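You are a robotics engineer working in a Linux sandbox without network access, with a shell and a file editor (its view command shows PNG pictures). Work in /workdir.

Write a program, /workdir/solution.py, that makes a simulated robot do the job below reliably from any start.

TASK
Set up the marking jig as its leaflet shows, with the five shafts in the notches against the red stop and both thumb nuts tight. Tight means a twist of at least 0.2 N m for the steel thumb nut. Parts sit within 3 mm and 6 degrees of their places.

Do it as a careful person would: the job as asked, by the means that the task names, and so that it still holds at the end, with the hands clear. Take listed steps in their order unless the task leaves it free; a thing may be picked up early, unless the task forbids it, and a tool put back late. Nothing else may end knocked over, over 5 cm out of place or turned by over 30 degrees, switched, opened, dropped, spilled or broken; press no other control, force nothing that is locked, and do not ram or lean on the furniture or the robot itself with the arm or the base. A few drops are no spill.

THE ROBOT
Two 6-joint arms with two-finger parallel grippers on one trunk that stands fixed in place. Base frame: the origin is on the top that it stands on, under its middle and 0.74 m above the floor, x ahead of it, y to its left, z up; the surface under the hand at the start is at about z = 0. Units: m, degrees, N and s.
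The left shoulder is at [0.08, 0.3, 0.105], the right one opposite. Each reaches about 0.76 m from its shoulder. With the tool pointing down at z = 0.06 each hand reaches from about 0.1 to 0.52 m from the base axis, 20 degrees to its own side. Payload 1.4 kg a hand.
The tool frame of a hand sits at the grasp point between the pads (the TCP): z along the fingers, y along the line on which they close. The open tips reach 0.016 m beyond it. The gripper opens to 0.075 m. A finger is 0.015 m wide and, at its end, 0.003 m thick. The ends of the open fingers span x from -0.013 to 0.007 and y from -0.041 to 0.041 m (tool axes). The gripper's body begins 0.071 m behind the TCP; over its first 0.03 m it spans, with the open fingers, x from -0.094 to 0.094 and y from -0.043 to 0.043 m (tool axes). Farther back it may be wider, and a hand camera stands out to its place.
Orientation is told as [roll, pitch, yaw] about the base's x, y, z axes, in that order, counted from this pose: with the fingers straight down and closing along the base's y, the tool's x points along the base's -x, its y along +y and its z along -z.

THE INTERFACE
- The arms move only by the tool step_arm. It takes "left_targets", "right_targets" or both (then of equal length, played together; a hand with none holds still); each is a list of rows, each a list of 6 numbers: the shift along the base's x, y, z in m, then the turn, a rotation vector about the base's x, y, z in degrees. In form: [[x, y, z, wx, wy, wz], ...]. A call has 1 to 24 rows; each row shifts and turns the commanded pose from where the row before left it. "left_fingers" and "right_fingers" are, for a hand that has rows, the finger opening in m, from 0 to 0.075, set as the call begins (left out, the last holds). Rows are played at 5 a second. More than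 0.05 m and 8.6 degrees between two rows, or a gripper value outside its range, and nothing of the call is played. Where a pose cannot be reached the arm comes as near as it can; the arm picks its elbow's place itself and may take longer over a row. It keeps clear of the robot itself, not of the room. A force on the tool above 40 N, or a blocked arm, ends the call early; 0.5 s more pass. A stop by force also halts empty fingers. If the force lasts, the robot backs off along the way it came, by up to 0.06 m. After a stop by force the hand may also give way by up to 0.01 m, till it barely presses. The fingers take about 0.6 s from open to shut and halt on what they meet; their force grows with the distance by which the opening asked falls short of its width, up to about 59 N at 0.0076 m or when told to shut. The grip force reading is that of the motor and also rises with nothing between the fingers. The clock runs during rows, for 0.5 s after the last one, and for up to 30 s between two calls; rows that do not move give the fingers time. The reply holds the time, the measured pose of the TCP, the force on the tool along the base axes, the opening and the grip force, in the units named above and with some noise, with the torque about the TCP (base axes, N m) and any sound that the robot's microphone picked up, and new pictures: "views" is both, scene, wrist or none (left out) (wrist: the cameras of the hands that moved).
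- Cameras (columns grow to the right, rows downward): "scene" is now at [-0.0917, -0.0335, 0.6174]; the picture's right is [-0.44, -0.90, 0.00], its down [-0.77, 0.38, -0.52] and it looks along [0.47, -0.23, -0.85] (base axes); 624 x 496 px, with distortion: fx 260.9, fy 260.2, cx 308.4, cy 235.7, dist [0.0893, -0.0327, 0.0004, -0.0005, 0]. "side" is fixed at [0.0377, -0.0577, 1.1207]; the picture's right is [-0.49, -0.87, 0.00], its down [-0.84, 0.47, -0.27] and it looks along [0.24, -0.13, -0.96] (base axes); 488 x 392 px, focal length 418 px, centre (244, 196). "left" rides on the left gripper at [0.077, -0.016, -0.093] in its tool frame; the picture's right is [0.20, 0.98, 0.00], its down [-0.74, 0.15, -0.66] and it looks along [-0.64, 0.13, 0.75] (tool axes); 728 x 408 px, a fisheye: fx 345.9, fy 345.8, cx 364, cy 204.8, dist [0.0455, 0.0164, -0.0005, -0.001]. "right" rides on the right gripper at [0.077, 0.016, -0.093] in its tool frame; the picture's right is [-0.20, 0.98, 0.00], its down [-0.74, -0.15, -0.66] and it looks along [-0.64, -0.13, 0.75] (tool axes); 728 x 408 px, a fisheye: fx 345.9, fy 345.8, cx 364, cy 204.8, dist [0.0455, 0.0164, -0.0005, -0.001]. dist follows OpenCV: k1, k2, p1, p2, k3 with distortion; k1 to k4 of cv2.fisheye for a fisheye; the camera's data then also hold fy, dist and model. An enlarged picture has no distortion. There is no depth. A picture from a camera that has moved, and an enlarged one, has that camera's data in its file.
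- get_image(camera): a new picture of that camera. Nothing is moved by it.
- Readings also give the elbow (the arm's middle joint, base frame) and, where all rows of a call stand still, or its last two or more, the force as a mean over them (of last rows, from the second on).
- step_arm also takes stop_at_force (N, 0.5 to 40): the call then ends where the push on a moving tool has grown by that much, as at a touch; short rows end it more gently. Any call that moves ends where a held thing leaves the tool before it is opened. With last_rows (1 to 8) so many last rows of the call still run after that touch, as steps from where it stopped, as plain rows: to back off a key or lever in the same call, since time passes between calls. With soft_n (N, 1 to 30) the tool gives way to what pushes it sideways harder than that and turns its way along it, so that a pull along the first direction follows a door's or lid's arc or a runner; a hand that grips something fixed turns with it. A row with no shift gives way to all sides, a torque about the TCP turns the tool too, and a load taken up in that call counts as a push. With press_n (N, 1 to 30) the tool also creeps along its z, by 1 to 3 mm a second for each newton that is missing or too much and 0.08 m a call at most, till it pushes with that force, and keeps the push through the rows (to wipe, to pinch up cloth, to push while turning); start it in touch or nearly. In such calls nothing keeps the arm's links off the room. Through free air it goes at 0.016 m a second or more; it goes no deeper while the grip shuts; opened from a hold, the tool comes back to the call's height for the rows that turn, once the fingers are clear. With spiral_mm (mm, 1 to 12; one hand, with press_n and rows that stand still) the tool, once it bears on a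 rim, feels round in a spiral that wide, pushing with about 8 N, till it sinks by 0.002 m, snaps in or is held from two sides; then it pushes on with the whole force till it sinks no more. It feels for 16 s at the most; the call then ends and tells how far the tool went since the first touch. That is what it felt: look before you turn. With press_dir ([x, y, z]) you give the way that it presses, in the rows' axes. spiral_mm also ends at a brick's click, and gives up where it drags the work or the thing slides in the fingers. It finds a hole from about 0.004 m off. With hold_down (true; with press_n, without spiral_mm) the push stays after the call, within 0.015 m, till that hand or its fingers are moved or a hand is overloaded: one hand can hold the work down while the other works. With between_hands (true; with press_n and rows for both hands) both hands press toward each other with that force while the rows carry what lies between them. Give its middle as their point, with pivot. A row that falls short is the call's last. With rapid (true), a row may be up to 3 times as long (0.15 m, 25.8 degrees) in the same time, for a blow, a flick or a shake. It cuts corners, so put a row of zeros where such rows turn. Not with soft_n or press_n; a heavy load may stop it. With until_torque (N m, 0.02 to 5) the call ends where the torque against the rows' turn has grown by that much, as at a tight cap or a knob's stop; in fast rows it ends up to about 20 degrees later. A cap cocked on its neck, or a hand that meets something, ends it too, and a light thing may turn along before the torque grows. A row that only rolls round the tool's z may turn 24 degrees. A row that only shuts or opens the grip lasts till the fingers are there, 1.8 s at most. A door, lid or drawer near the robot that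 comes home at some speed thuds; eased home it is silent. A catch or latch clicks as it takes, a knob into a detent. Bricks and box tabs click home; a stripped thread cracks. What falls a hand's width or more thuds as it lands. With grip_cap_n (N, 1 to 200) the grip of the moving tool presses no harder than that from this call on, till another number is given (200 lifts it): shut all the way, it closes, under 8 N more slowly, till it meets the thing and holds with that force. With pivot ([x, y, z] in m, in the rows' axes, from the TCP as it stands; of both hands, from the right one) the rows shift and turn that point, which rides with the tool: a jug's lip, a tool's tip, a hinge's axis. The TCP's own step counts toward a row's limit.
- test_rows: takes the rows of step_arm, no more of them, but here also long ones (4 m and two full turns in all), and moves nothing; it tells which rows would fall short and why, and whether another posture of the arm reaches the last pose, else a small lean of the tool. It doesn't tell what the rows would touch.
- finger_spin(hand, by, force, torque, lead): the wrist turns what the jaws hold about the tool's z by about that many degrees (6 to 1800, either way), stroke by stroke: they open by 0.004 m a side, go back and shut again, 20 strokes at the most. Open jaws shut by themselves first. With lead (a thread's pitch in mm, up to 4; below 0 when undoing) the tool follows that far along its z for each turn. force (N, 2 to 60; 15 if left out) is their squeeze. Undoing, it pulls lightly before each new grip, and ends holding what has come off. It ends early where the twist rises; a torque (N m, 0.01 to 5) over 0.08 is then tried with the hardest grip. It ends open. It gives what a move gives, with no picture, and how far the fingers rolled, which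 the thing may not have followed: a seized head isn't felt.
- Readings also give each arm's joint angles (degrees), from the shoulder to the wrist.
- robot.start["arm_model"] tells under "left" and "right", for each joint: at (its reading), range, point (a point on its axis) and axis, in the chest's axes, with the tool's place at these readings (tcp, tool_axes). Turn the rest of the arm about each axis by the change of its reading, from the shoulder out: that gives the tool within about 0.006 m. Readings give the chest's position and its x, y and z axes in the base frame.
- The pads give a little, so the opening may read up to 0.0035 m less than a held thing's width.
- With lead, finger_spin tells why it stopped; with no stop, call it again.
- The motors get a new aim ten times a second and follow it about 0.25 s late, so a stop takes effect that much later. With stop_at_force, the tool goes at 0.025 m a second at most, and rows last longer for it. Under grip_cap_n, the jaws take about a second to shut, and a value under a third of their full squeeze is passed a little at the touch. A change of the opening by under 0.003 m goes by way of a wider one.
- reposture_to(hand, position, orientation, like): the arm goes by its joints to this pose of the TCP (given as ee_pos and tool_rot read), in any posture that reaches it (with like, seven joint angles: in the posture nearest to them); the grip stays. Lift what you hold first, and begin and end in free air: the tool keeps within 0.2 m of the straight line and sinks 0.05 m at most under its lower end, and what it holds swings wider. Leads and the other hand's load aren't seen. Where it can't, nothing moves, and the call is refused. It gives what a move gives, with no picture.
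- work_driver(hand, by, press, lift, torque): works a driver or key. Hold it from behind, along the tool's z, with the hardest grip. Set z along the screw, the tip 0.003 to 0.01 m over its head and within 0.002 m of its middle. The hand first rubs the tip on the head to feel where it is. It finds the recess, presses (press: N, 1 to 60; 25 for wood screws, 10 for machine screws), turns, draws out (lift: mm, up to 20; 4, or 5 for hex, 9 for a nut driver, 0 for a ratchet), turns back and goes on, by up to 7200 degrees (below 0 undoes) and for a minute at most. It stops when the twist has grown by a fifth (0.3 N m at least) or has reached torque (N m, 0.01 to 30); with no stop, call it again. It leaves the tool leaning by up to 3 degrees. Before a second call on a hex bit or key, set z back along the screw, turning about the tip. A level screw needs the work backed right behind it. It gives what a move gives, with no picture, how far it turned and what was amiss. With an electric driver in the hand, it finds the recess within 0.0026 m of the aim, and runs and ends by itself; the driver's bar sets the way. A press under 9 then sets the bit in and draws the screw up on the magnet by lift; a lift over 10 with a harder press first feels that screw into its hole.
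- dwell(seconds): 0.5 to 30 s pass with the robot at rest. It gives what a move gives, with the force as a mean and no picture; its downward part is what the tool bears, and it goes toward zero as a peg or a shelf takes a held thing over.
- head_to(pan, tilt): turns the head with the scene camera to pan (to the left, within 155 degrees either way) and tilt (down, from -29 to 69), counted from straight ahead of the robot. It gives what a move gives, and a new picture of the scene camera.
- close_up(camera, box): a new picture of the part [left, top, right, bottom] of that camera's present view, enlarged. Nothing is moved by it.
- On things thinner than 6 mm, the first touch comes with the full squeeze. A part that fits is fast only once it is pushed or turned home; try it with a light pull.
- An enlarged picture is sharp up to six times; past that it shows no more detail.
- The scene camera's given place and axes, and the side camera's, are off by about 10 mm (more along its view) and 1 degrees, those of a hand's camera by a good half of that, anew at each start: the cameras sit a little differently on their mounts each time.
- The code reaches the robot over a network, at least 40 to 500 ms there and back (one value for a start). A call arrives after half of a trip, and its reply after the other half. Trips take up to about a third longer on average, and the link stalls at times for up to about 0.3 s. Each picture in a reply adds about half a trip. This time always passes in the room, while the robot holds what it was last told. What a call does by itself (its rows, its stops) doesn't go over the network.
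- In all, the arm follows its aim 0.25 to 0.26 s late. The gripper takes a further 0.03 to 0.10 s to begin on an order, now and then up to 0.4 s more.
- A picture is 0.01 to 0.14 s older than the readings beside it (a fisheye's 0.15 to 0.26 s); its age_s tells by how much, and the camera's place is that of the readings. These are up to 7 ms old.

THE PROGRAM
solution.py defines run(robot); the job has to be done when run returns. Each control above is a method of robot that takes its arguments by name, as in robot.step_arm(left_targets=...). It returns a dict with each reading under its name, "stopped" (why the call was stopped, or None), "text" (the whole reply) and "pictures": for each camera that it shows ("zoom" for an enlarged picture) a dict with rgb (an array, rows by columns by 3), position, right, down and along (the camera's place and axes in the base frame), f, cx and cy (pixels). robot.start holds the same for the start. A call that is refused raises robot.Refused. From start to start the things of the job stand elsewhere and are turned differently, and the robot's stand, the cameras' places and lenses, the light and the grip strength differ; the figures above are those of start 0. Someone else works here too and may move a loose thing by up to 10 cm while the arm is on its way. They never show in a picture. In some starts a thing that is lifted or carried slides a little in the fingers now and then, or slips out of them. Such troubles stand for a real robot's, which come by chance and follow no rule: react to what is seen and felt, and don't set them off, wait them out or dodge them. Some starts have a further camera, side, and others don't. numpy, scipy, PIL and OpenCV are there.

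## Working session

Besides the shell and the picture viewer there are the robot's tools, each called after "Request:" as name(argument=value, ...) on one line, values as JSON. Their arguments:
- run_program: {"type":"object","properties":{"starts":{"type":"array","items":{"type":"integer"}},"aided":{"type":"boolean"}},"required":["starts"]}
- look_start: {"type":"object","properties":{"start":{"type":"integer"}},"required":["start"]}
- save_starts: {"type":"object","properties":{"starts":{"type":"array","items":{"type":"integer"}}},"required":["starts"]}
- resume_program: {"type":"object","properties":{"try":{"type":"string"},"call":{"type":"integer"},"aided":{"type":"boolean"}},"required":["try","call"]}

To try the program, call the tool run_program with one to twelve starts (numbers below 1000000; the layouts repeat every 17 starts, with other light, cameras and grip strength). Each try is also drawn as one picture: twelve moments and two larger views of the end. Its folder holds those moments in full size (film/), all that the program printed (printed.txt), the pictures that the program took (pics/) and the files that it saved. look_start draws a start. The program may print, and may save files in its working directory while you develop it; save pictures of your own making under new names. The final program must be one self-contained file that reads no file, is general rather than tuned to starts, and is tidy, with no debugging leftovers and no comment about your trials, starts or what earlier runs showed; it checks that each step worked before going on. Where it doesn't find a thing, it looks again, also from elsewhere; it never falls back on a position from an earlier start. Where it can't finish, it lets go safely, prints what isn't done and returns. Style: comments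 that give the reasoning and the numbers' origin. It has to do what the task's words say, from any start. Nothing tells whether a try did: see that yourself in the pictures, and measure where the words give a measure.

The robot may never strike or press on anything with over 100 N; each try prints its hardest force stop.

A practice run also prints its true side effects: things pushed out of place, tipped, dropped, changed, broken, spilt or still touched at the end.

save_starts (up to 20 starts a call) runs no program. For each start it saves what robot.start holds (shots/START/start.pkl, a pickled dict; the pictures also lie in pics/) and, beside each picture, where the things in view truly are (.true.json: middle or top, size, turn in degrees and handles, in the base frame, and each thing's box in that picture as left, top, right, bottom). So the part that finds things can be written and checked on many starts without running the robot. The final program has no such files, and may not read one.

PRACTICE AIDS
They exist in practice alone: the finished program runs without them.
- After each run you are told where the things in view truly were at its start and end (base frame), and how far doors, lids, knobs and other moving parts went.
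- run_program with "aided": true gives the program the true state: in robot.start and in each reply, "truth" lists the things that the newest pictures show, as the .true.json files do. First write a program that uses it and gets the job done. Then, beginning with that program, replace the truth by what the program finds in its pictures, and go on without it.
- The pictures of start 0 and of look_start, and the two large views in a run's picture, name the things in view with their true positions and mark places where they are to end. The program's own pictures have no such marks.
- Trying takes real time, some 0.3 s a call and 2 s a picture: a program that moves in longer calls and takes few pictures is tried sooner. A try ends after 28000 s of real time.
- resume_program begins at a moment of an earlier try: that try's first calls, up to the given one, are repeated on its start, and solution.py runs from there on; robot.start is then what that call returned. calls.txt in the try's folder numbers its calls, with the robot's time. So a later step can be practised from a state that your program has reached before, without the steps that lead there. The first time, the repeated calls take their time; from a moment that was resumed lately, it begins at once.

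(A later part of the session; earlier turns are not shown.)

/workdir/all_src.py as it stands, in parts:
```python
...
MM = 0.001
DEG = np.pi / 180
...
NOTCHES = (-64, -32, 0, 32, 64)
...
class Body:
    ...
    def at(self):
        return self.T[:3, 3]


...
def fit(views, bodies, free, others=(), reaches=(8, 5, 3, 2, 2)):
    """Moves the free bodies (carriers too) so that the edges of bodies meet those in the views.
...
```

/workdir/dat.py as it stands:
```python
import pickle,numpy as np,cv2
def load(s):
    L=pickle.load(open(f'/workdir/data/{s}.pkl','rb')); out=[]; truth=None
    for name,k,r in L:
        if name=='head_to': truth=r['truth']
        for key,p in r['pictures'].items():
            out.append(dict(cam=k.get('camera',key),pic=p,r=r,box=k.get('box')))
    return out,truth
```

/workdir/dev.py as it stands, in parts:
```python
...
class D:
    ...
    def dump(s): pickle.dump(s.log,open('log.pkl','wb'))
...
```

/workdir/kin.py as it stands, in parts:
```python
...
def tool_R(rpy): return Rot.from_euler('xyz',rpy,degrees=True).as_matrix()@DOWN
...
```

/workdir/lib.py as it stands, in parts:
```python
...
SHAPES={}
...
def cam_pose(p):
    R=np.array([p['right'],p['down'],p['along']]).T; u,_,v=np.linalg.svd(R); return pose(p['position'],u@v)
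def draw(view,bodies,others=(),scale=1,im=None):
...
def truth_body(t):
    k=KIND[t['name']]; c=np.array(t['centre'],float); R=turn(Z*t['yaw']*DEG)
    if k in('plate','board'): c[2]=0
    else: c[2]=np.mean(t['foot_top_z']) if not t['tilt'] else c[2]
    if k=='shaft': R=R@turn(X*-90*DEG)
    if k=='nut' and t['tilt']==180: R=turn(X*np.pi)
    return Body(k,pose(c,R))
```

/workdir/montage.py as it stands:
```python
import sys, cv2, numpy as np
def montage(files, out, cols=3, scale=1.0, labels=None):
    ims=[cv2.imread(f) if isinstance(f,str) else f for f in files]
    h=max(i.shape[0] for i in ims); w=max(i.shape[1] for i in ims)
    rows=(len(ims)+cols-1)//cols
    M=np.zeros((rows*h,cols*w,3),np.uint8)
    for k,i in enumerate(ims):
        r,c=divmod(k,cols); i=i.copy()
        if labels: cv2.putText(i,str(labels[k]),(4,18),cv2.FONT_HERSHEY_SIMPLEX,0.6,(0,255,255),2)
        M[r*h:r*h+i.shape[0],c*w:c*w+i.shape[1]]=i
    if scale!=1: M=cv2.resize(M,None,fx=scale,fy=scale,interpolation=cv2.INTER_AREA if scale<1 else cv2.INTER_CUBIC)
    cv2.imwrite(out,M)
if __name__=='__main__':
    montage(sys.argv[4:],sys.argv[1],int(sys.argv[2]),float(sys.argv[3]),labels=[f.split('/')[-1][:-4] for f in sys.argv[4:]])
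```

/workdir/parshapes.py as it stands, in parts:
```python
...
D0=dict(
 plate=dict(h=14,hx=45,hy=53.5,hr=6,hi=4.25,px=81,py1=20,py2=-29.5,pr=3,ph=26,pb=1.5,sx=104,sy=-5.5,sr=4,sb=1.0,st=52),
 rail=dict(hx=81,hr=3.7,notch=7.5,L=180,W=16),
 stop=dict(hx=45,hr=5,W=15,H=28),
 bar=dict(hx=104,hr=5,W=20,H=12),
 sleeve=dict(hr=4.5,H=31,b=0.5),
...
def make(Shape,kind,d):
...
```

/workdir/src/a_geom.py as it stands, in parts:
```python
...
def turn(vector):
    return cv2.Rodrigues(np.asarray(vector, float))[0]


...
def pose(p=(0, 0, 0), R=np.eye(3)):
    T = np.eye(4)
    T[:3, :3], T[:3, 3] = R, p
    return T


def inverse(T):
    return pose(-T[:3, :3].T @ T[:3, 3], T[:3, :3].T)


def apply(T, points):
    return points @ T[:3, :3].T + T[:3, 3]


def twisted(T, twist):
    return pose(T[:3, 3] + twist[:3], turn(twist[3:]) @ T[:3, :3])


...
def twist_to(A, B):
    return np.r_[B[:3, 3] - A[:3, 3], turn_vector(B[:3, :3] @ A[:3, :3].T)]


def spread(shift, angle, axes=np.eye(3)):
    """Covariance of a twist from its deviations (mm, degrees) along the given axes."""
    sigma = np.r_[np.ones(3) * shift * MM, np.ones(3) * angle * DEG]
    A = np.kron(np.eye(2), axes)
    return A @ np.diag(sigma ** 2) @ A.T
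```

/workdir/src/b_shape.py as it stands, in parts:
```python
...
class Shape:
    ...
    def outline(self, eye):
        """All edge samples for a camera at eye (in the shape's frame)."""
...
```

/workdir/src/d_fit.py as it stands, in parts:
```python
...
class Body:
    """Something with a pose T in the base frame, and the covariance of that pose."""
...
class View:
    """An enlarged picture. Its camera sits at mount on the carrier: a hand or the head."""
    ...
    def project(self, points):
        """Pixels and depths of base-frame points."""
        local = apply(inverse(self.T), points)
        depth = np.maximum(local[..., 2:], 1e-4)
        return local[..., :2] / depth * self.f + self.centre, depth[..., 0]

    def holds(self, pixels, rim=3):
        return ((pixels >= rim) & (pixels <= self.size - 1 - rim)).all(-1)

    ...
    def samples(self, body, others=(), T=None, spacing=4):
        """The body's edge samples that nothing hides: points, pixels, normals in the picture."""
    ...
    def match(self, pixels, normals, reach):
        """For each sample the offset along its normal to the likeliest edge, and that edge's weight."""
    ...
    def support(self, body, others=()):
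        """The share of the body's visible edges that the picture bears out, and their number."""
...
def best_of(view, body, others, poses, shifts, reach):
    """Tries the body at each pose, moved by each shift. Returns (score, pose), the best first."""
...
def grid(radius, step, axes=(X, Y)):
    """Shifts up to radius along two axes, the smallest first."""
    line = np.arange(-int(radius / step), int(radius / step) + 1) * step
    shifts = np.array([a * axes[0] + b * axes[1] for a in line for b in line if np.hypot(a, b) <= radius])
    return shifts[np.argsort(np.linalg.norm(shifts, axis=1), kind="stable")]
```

View /workdir/v/a.png

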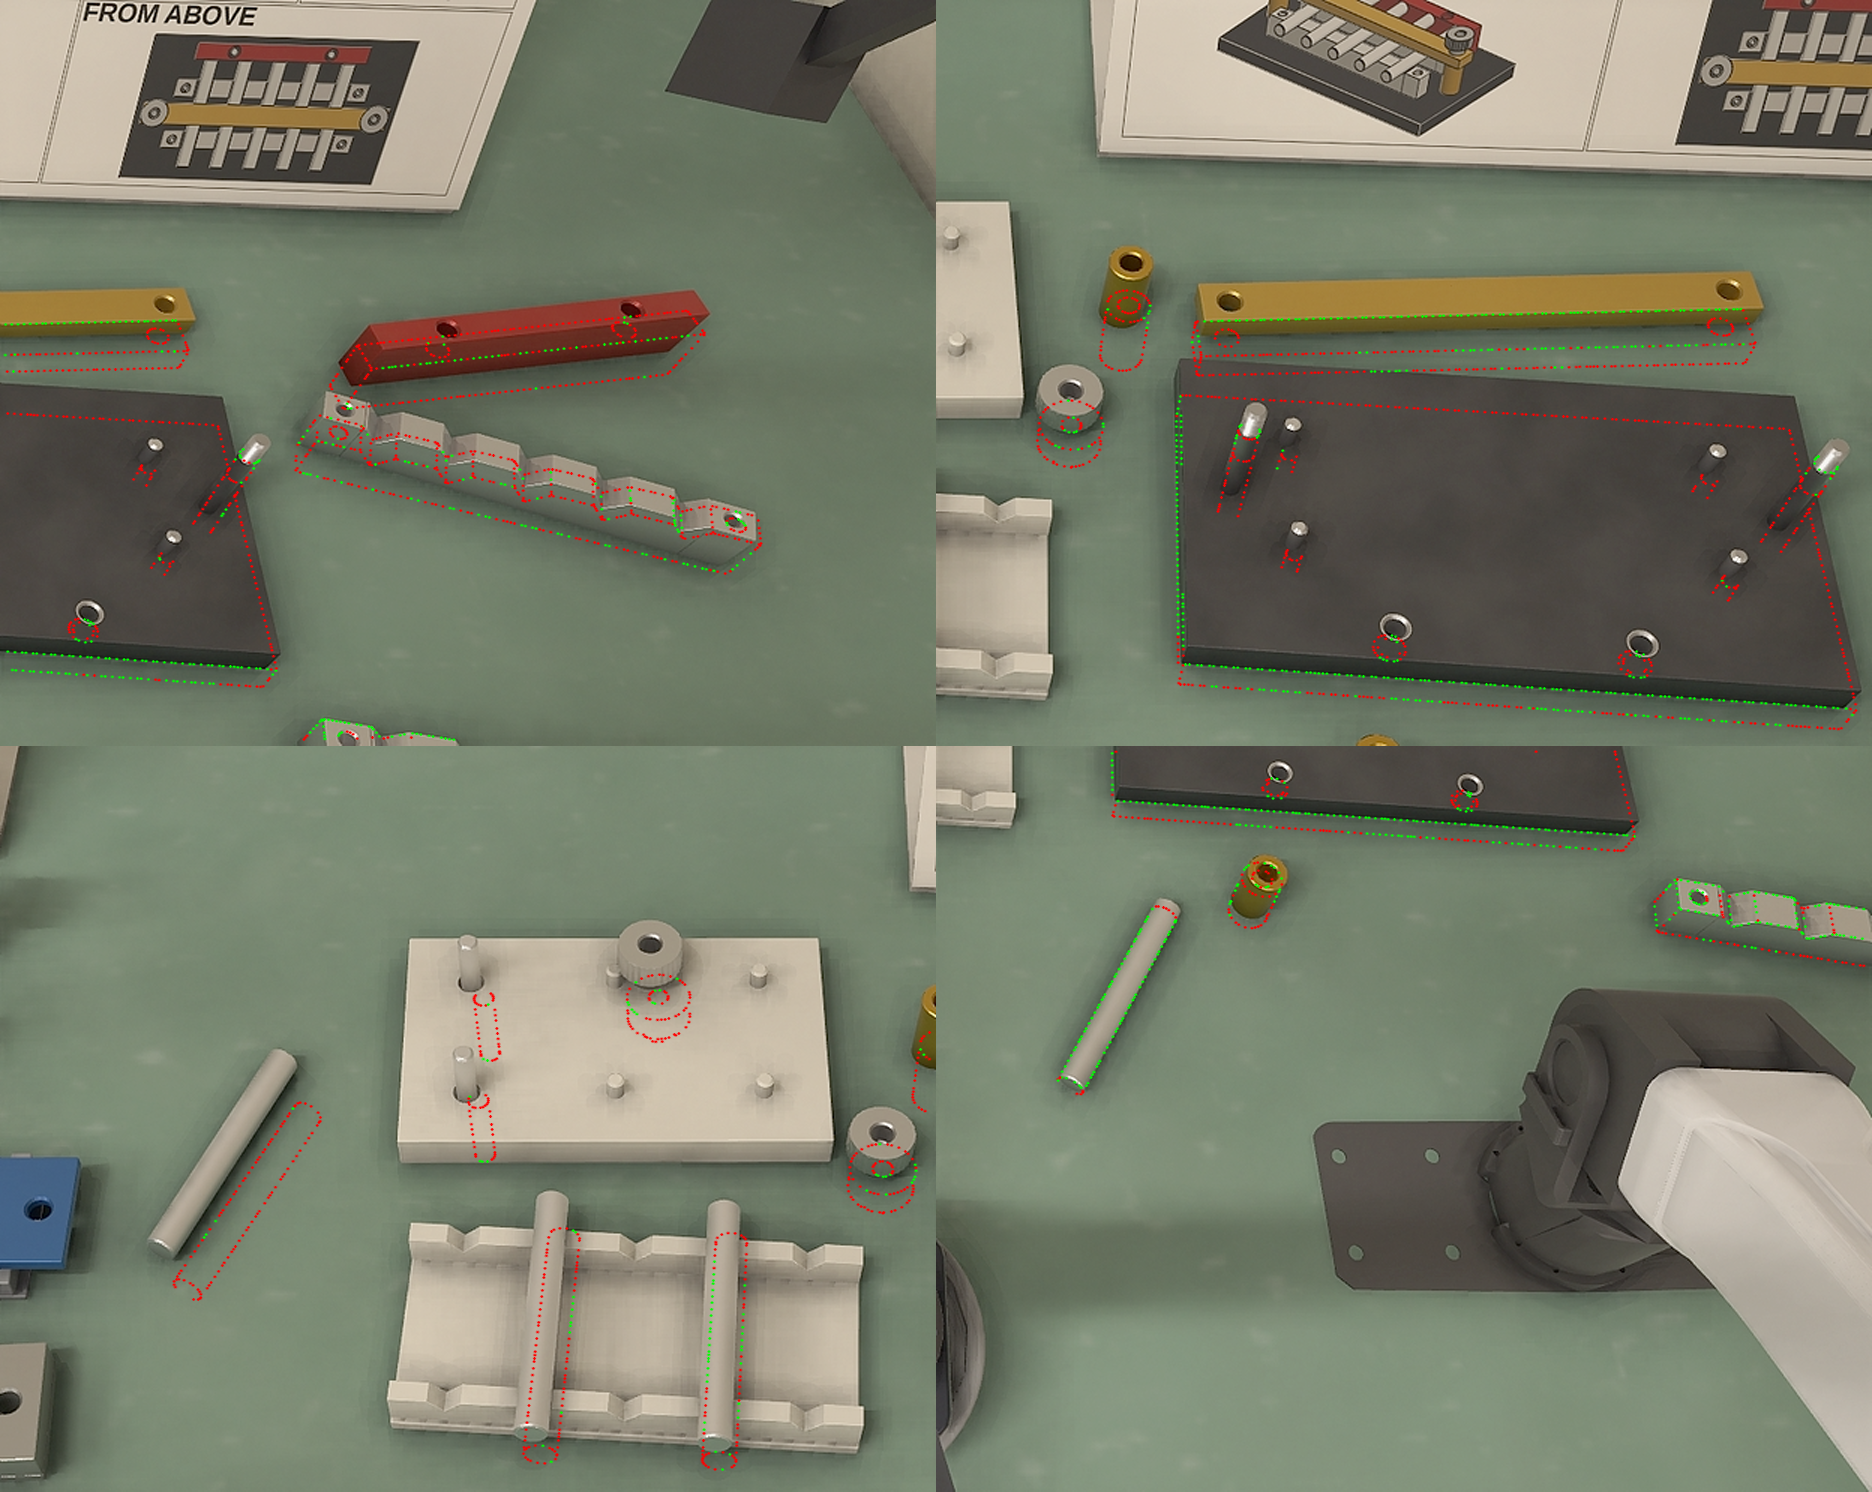

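```bash
cd /workdir; cat > t2.py <<'E'
# per view, per body 6-dof fits, kept for the measuring of dims
from lib import *
from dat import load
from parshapes import *
import pickle,sys
for k in D0: SHAPES[k]=make(Shape,k,D0[k])
out=[]
for s in map(int,sys.argv[2:]):
    P,tr=load(s); B=[truth_body(t) for t in tr if t['tilt'] in (0,180)]
    dw=[b for b in B if b.kind=='dowel']; yaw=[t['yaw'] for t in tr if 'dowel' in t['name']][0]
    R=turn(Z*yaw*DEG); c=(dw[0].at+dw[1].at)/2+R@X*0.058; c[2]=0; B.append(Body('board',pose(c,R)))
    sh=[(t,b) for t,b in zip([t for t in tr if t['tilt'] in (0,180)],B) if b.kind=='shaft' and b.at[2]>0.019]
    R=turn(Z*sh[0][0]['yaw']*DEG); racks=[pose((sh[0][1].at+R@X*n*MM)*[1,1,0],R) for n in NOTCHES]
    B.append(Body('rack',racks[2]))
    rackT=None
    for i,v in enumerate(P):
        if 'dist' in v['pic']: continue
        cam=Body('c',cam_pose(v['pic'])); V=View(v['pic'],cam,np.eye(4))
        for b in B:
            T0=b.T
            if b.kind=='rack' and rackT is not None: T0=rackT
            px,dep=V.project(T0[:3,3])
            if not V.holds(px,60) or (v['cam']!='scene' and px[1]>420 and 150<px[0]<600) or dep>(0.9 if v['cam']=='scene' else 0.3): continue
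            x=Body(b.kind,T0); ppm=V.f/dep*MM
            ys=[0] if b.kind in('nut','sleeve','dowel') else ([-1,0,1] if v['cam']=='scene' else [-5,-3,-1,1,3,5])
            cands=[twisted(T,np.r_[0,0,0,0,0,a*DEG]) for a in ys for T in ([T0] if b.kind!='rack' or rackT is not None else racks)]
            r=best_of(V,x,[],cands,grid(0.022,max(2/ppm,0.8)*MM),3 if v['cam']=='scene' else 5)
            best=(0,)
            for sc,T in r[:3]:
                x.T=T; x.doubt=spread(6,2.5) if v['cam']!='scene' else spread(6,1)
                fit([V],[x],[x],[],(6,4,3,2,2)); sup,n=V.support(x)
                if sup>best[0]: best=(sup,n,x.T)
            if best[0]>0.42:
                out.append(dict(s=s,i=i,kind=b.kind,T=best[2],T0=T0,sup=best[0],n=best[1],cam=v['cam']))
                if b.kind=='rack' and rackT is None: rackT=min(racks,key=lambda T:np.linalg.norm(T[:3,3]-best[2][:3,3]))
pickle.dump(out,open(sys.argv[1],'wb'))
E
export OMP_NUM_THREADS=1 OPENBLAS_NUM_THREADS=1; time (python3 t2.py f1.pkl 0 1 2 3 4 5 6 7 8 & python3 t2.py f2.pkl 9 10 11 12 13 14 15 16; wait)
cat > t3.py <<'E'
from lib import *
from dat import load
from parshapes import *
import pickle,sys,copy
from montage import montage
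F=pickle.load(open('f1.pkl','rb'))+pickle.load(open('f2.pkl','rb'))
kinds=sys.argv[1:]
for kind in kinds:
    L=[f for f in F if f['kind']==kind]; thr=np.percentile([f['sup'] for f in L],35)
    L=[f for f in L if f['sup']>thr]; L=[L[i] for i in np.random.default_rng(0).permutation(len(L))[:50]]; L.sort(key=lambda f:f['s'])
    items=[]; cur=None
    for f in L:
        if cur!=f['s']: cur=f['s']; P,_=load(cur)
        p=P[f['i']]['pic']; items.append((View(p,Body('c',cam_pose(p)),np.eye(4)),Body(kind,f['T'],spread(8,3))))
    d=dict(D0[kind]); keys=list(d)
    for it in range(7):
        sh=make(Shape,kind,d); var=[make(Shape,kind,{**d,k:d[k]+1e-4}) for k in keys]
        H=np.eye(len(keys))/2**2; g=np.zeros(len(keys)); sups=[]
        for V,b in items:
            b.shape=sh; fit([V],[b],[b],[],(3,2)); sups.append(V.support(b)[0])
            eye=apply(inverse(b.T),V.T[:3,3]); allp=sh.outline(eye)[0]
            pts,px,n=V.samples(b); loc=apply(inverse(b.T),pts)
            from scipy.spatial import cKDTree
            idx=cKDTree(allp).query(loc)[1]
            reach=4 if it<3 else 2.5
            off,w=V.match(px,n,reach); w=w/(1+(off/(0.5*reach))**2)**2
            Jd=np.array([((V.project(apply(b.T,v.outline(eye)[0][idx]))[0]-px)*n).sum(1)/1e-4 for v in var]).T
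            Jp=np.array([((V.project(apply(twisted(b.T,e*1e-6),loc))[0]-px)*n).sum(1)/1e-6 for e in np.eye(6)]).T
            A=Jp.T@(w[:,None]*Jp)+np.linalg.inv(spread(6,2.5))*2; Bm=Jd.T@(w[:,None]*Jp)
            H+=Jd.T@(w[:,None]*Jd)-Bm@np.linalg.solve(A,Bm.T); g+=Jd.T@(w*off)-Bm@np.linalg.solve(A,Jp.T@(w*off))
        dx=np.linalg.solve(H,g)*1.3
        for k,x in zip(keys,dx): d[k]+=x
    print(kind,len(items),'sup %.2f'%np.mean(sups),{k:round(float(v),2) for k,v in d.items()})
    ims=[]
    for V,b in [x for x in items if x[0].size[1]==728][:40:5][:3]:
        px=V.project(b.at)[0]; sz=200 if kind in('nut','sleeve','dowel') else 620; sc=620/sz
        ims.append(cv2.getRectSubPix(draw(V,[b],scale=sc),(620,500),tuple(map(float,px*sc))))
    if ims: montage(ims,f'v/k_{kind}.png',3)
E
(python3 t3.py plate rail stop bar & python3 t3.py nut sleeve dowel shaft board rack; wait)
```

```text
plate 50 sup 0.84 {'h': 13.39, 'hx': 45.08, 'hy': 53.06, 'hr': 5.91, 'hi': 4.04, 'px': 81.07, 'py1': 18.98, 'py2': -29.1, 'pr': 3.02, 'ph': 25.95, 'pb': 1.55, 'sx': 104.14, 'sy': -5.06, 'sr': 3.88, 'sb': 1.22, 'st': 51.54}
rail 50 sup 0.82 {'hx': 80.99, 'hr': 4.24, 'notch': 7.0, 'L': 179.71, 'W': 15.86}
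stop 46 sup 0.96 {'hx': 45.07, 'hr': 4.48, 'W': 14.86, 'H': 27.32}
bar 50 sup 0.89 {'hx': 103.98, 'hr': 5.03, 'W': 20.44, 'H': 9.36}
nut 50 sup 0.84 {'hr': 4.93, 'hub': 7.6, 'hh': 8.19, 'H': 18.96}
sleeve 50 sup 0.96 {'hr': 4.6, 'H': 31.13, 'b': -0.28}
dowel 50 sup 0.63 {'b': 1.08, 'r': 4.08}
shaft 50 sup 0.90 {'b': 1.05, 'r': 5.87}
board 50 sup 0.83 {'H': 13.07, 'hx': 58.05, 'hy': 28.05, 'hr': 5.28, 'pr': 3.37, 'ph': 20.17, 'px': 58.08}
rack 43 sup 0.71 {'L': 167.75, 'y0': 29.95, 'y1': 38.03, 'H': 13.42, 'notch': 5.96, 'base': -0.03, 'W': 77.71}
real	3m24.712s
user	6m23.500s
sys	0m7.836s
```

```bash
cd /workdir; python3 -c "
import cv2,numpy as np
cv2.imwrite('v/a.png',np.vstack([cv2.imread(f'v/k_{k}.png') for k in ('plate','bar','rack')]))"
```

```text
(no output)
```

View /workdir/v/a.png

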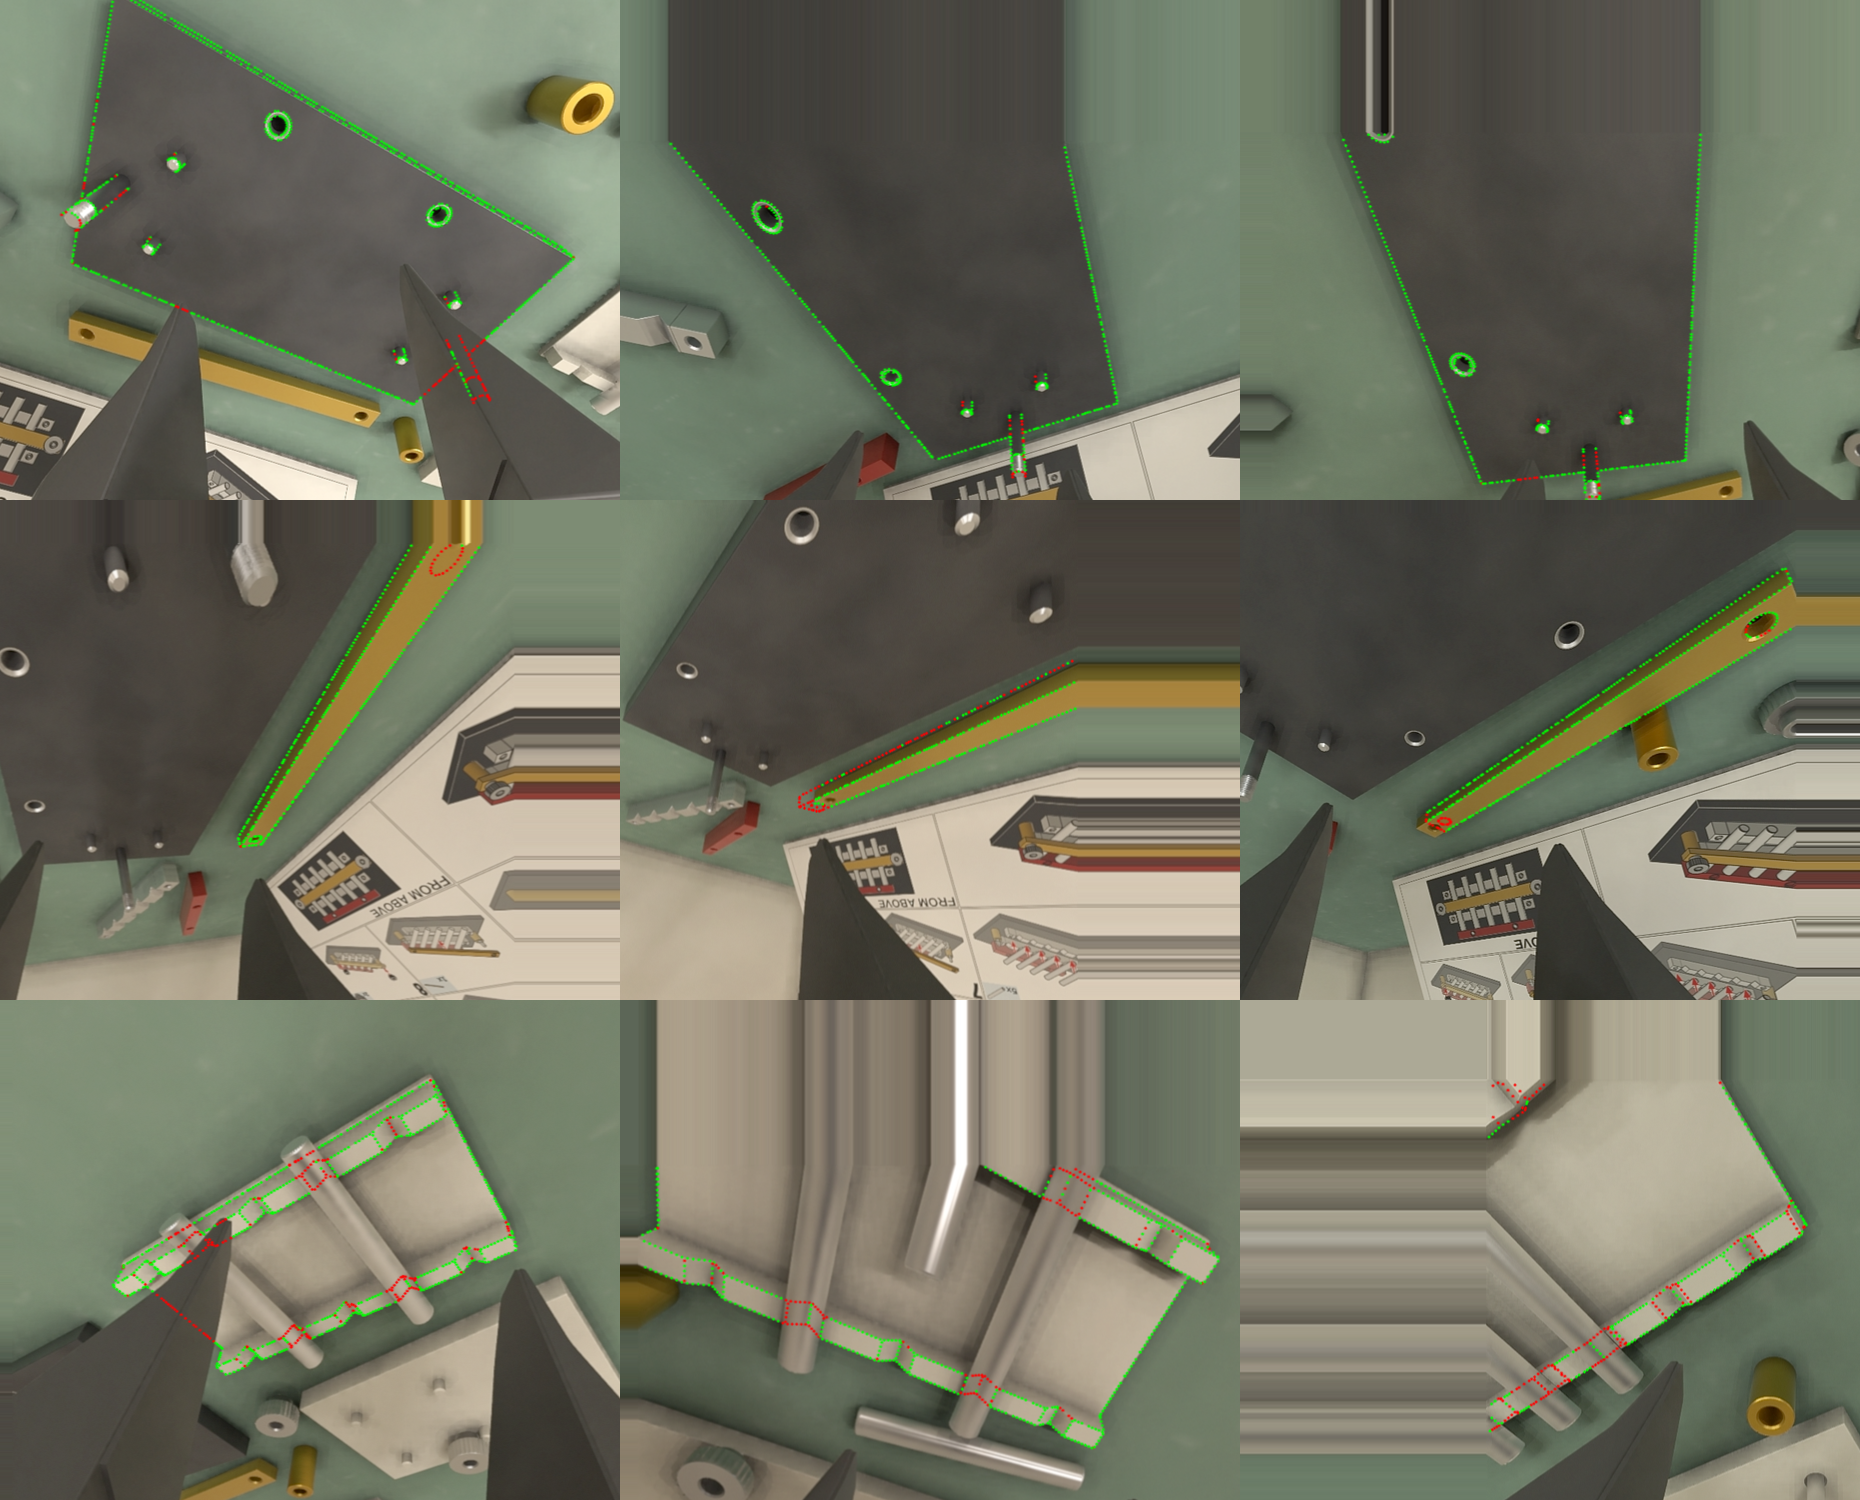

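```bash
cd /workdir; cat > t4.py <<'E'
from lib import *
from dat import load
from kin import tool_R
import pickle,sys
np.set_printoptions(linewidth=200,suppress=True,precision=1)
F=pickle.load(open('f1.pkl','rb'))+pickle.load(open('f2.pkl','rb'))
for s in (2,3,9,11):
    P,_=load(s)
    for f in F:
        if f['s']==s and f['kind'] in('plate','board') and f['sup']>0.68 and f['n']>250:
            v=P[f['i']]; h=v['cam']
            Tr=cam_pose(v['pic']) if h=='scene' else pose(v['r'][h+'_ee_pos'],tool_R(v['r'][h+'_tool_rot']))
            Tt=f['T0']@inverse(f['T'])@Tr
            print(s,h[0],f['kind'][0],'%.2f'%f['sup'],twist_to(Tr,Tt)/np.r_[[MM]*3,[DEG]*3], '' if h=='scene' else np.array(v['r'][h+'_joint angles'])[[0,1,3,4,5,6]].round().astype(int))
E
python3 t4.py
```

```text
2 s p 0.86 [-3.2 16.7 -1.8 -0.2 -0.1  0. ] 
2 s b 0.85 [-1.9 18.4 -1.5 -0.4 -0.1 -0. ] 
2 l p 0.83 [ 2.  -8.7 -8.   1.7 -1.9 -2.4] [54 49 32 83 84  6]
2 l p 0.78 [ 4.2 -7.7 -7.1  2.  -1.5 -2.1] [59 41 48 71 84 14]
2 l b 0.72 [ 4.5 -6.1  0.7  0.8  0.1 -2.6] [23 20 86 74 89  0]
2 l b 0.87 [ 4.  -6.2 -0.7  1.7 -0.5 -2.5] [19 22 83 65 90  0]
2 l b 0.78 [ 3.6 -7.3 -1.7  1.3 -0.4 -2.5] [39 34 67 80 90  0]
2 l b 0.87 [ 3.5 -1.6  6.3  1.9  0.5 -2.1] [  0 -19 110  61  90   0]
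2 l b 0.89 [ 2.8 -2.1  5.6  2.   0.2 -1.9] [  0 -20 110  61  90   0]
2 l b 0.89 [ 2.7 -2.1  5.8  2.   0.2 -1.8] [  0 -20 110  61  90   0]
3 s p 0.88 [ 1.4  5.9  0.4 -0.1 -0.3  0.7] 
3 s b 0.86 [-1.7 10.4  4.3 -0.1 -0.2  0.2] 
3 l p 0.82 [-5.8 -0.7  2.7 -0.4 -2.1  2.3] [ 42  29  68  79  83 -11]
3 l p 0.72 [-7.1 -5.4  2.9 -0.4 -2.1  2.5] [40 30 70 80 85 41]
3 l p 0.75 [-5.4 -1.8  3.4 -0.4 -2.   2.4] [33 22 78 80 86  5]
3 l p 0.80 [-7.3 -2.7  3.9 -0.4 -2.2  2.5] [37 28 68 79 90  4]
3 l p 0.73 [-5.6 -1.7  2.9 -0.4 -2.   2.5] [41 20 81 79 85 13]
3 r p 0.83 [ 2.1 -7.  -7.5 -3.7 -1.6 -0.7] [ 67  23  79  58  96 -56]
3 r p 0.81 [ 1.5 -5.1 -6.5 -3.9 -1.8 -0.4] [ 67  42  54  76  98 -54]
9 s p 0.89 [ 0.6 -2.  12.9 -0.4  0.2 -0.3] 
9 s b 0.88 [ 4.4 -7.7 15.9 -0.3  0.4  0.5] 
9 l p 0.78 [-4.  -0.5  1.2  0.1 -1.8  1.8] [ 64 -16 122  54  91 -30]
9 l p 0.77 [-3.6  0.1  0.7 -0.4 -1.4  1.6] [ 72  -8 118  52  99 -77]
9 l p 0.82 [-3.4 -3.7 -1.3  0.8 -2.3  1.3] [ 62  17  85  78  83 -12]
9 l p 0.68 [-2.9 -1.6 -1.6  0.2 -2.2  0.7] [60 16 91 75 85 40]
9 l p 0.76 [-2.4 -3.9  0.   0.9 -2.2  1.4] [ 54   3 100  76  85   4]
9 l p 0.73 [-3.6 -0.4  0.8 -0.2 -2.   1.8] [ 79 -15 120  66  94 -60]
9 l p 0.78 [-3.  -3.9 -0.5  0.6 -2.4  1.3] [56 13 89 78 90  4]
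9 l p 0.76 [-1.3 -2.4 -1.7  0.6 -2.3  1.4] [65  6 98 76 85 13]
9 l b 0.79 [-0.1  0.7  4.9  0.9 -0.2  2. ] [-17  16  91  73  90   0]
9 l b 0.86 [-0.6  0.8  4.6  0.7 -0.1  2.3] [-17  20  86  65  91  -1]
9 l b 0.85 [-2.8  0.1  5.1 -0.2 -0.9  2.2] [  0 -20 110  60  90   0]
9 l b 0.84 [-2.7  0.2  5.1 -0.1 -0.9  2.3] [  0 -20 110  60  90   0]
9 l b 0.84 [-2.9  0.5  5.1 -0.2 -0.9  2.2] [  0 -20 110  60  90   0]
9 r p 0.80 [-3.6 -8.1 -3.4 -0.8 -0.7  0.1] [55 12 96 54 80 57]
9 r p 0.79 [ 4.3 -0.5 -3.2 -0.9 -0.9 -0.3] [ 76  27  76  69  97 -49]
9 r p 0.85 [ 3.  -8.1 -4.  -1.  -0.7  0.1] [78 18 84 60 95  6]
9 r p 0.81 [ 2.9  0.6 -5.  -0.8 -1.1 -0.1] [ 86   9  98  55  97 -55]
9 r p 0.87 [-3.6 -7.2 -5.5 -1.2 -0.6  0.1] [68  8 97 55 89 60]
9 r p 0.77 [-6.7 -5.3 -2.9 -1.1 -0.3 -0. ] [ 54   6 103  52  84  82]
9 r p 0.82 [-0.1 -6.2 -2.7 -0.8 -0.7 -0.3] [59 37 55 83 84 42]
9 r p 0.78 [ 3.6  1.1 -4.9 -1.1 -1.1 -0.5] [ 84  23  83  65  98 -53]
11 s p 0.89 [ 1.  -7.5  4.7  0.1 -0.7  1.1] 
11 s b 0.84 [ 1.4 -3.9  6.7  0.  -0.6  0.8] 
11 r p 0.77 [-0.5  1.3  0.8  2.8 -0.4  1. ] [ 43  14  94  64  97 -48]
11 r p 0.87 [-7.1 -0.4  0.5  2.3 -0.9  1.3] [ 43  -2 107  57  96   7]
11 r p 0.83 [-2.2  2.   1.1  2.7 -0.3  1.6] [ 51 -11 117  55  98 -52]
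11 r p 0.80 [-12.1   3.6   2.7   2.1  -2.2   1.3] [ 27  -9 114  55  87  57]
11 r p 0.68 [-8.5  5.1  3.5  2.  -1.1  1.5] [ 16  -1 111  52  83  80]
11 r p 0.69 [-6.4  1.9  0.7  2.7 -0.9  0.8] [25 28 69 83 84 42]
11 r p 0.79 [-1.5  2.8  0.1  2.7 -0.1  0.5] [ 50   5 105  62  98 -51]
11 r p 0.76 [-6.3  1.2  0.3  2.6  0.2  0.3] [ 54   6 104  70  90  -1]
```

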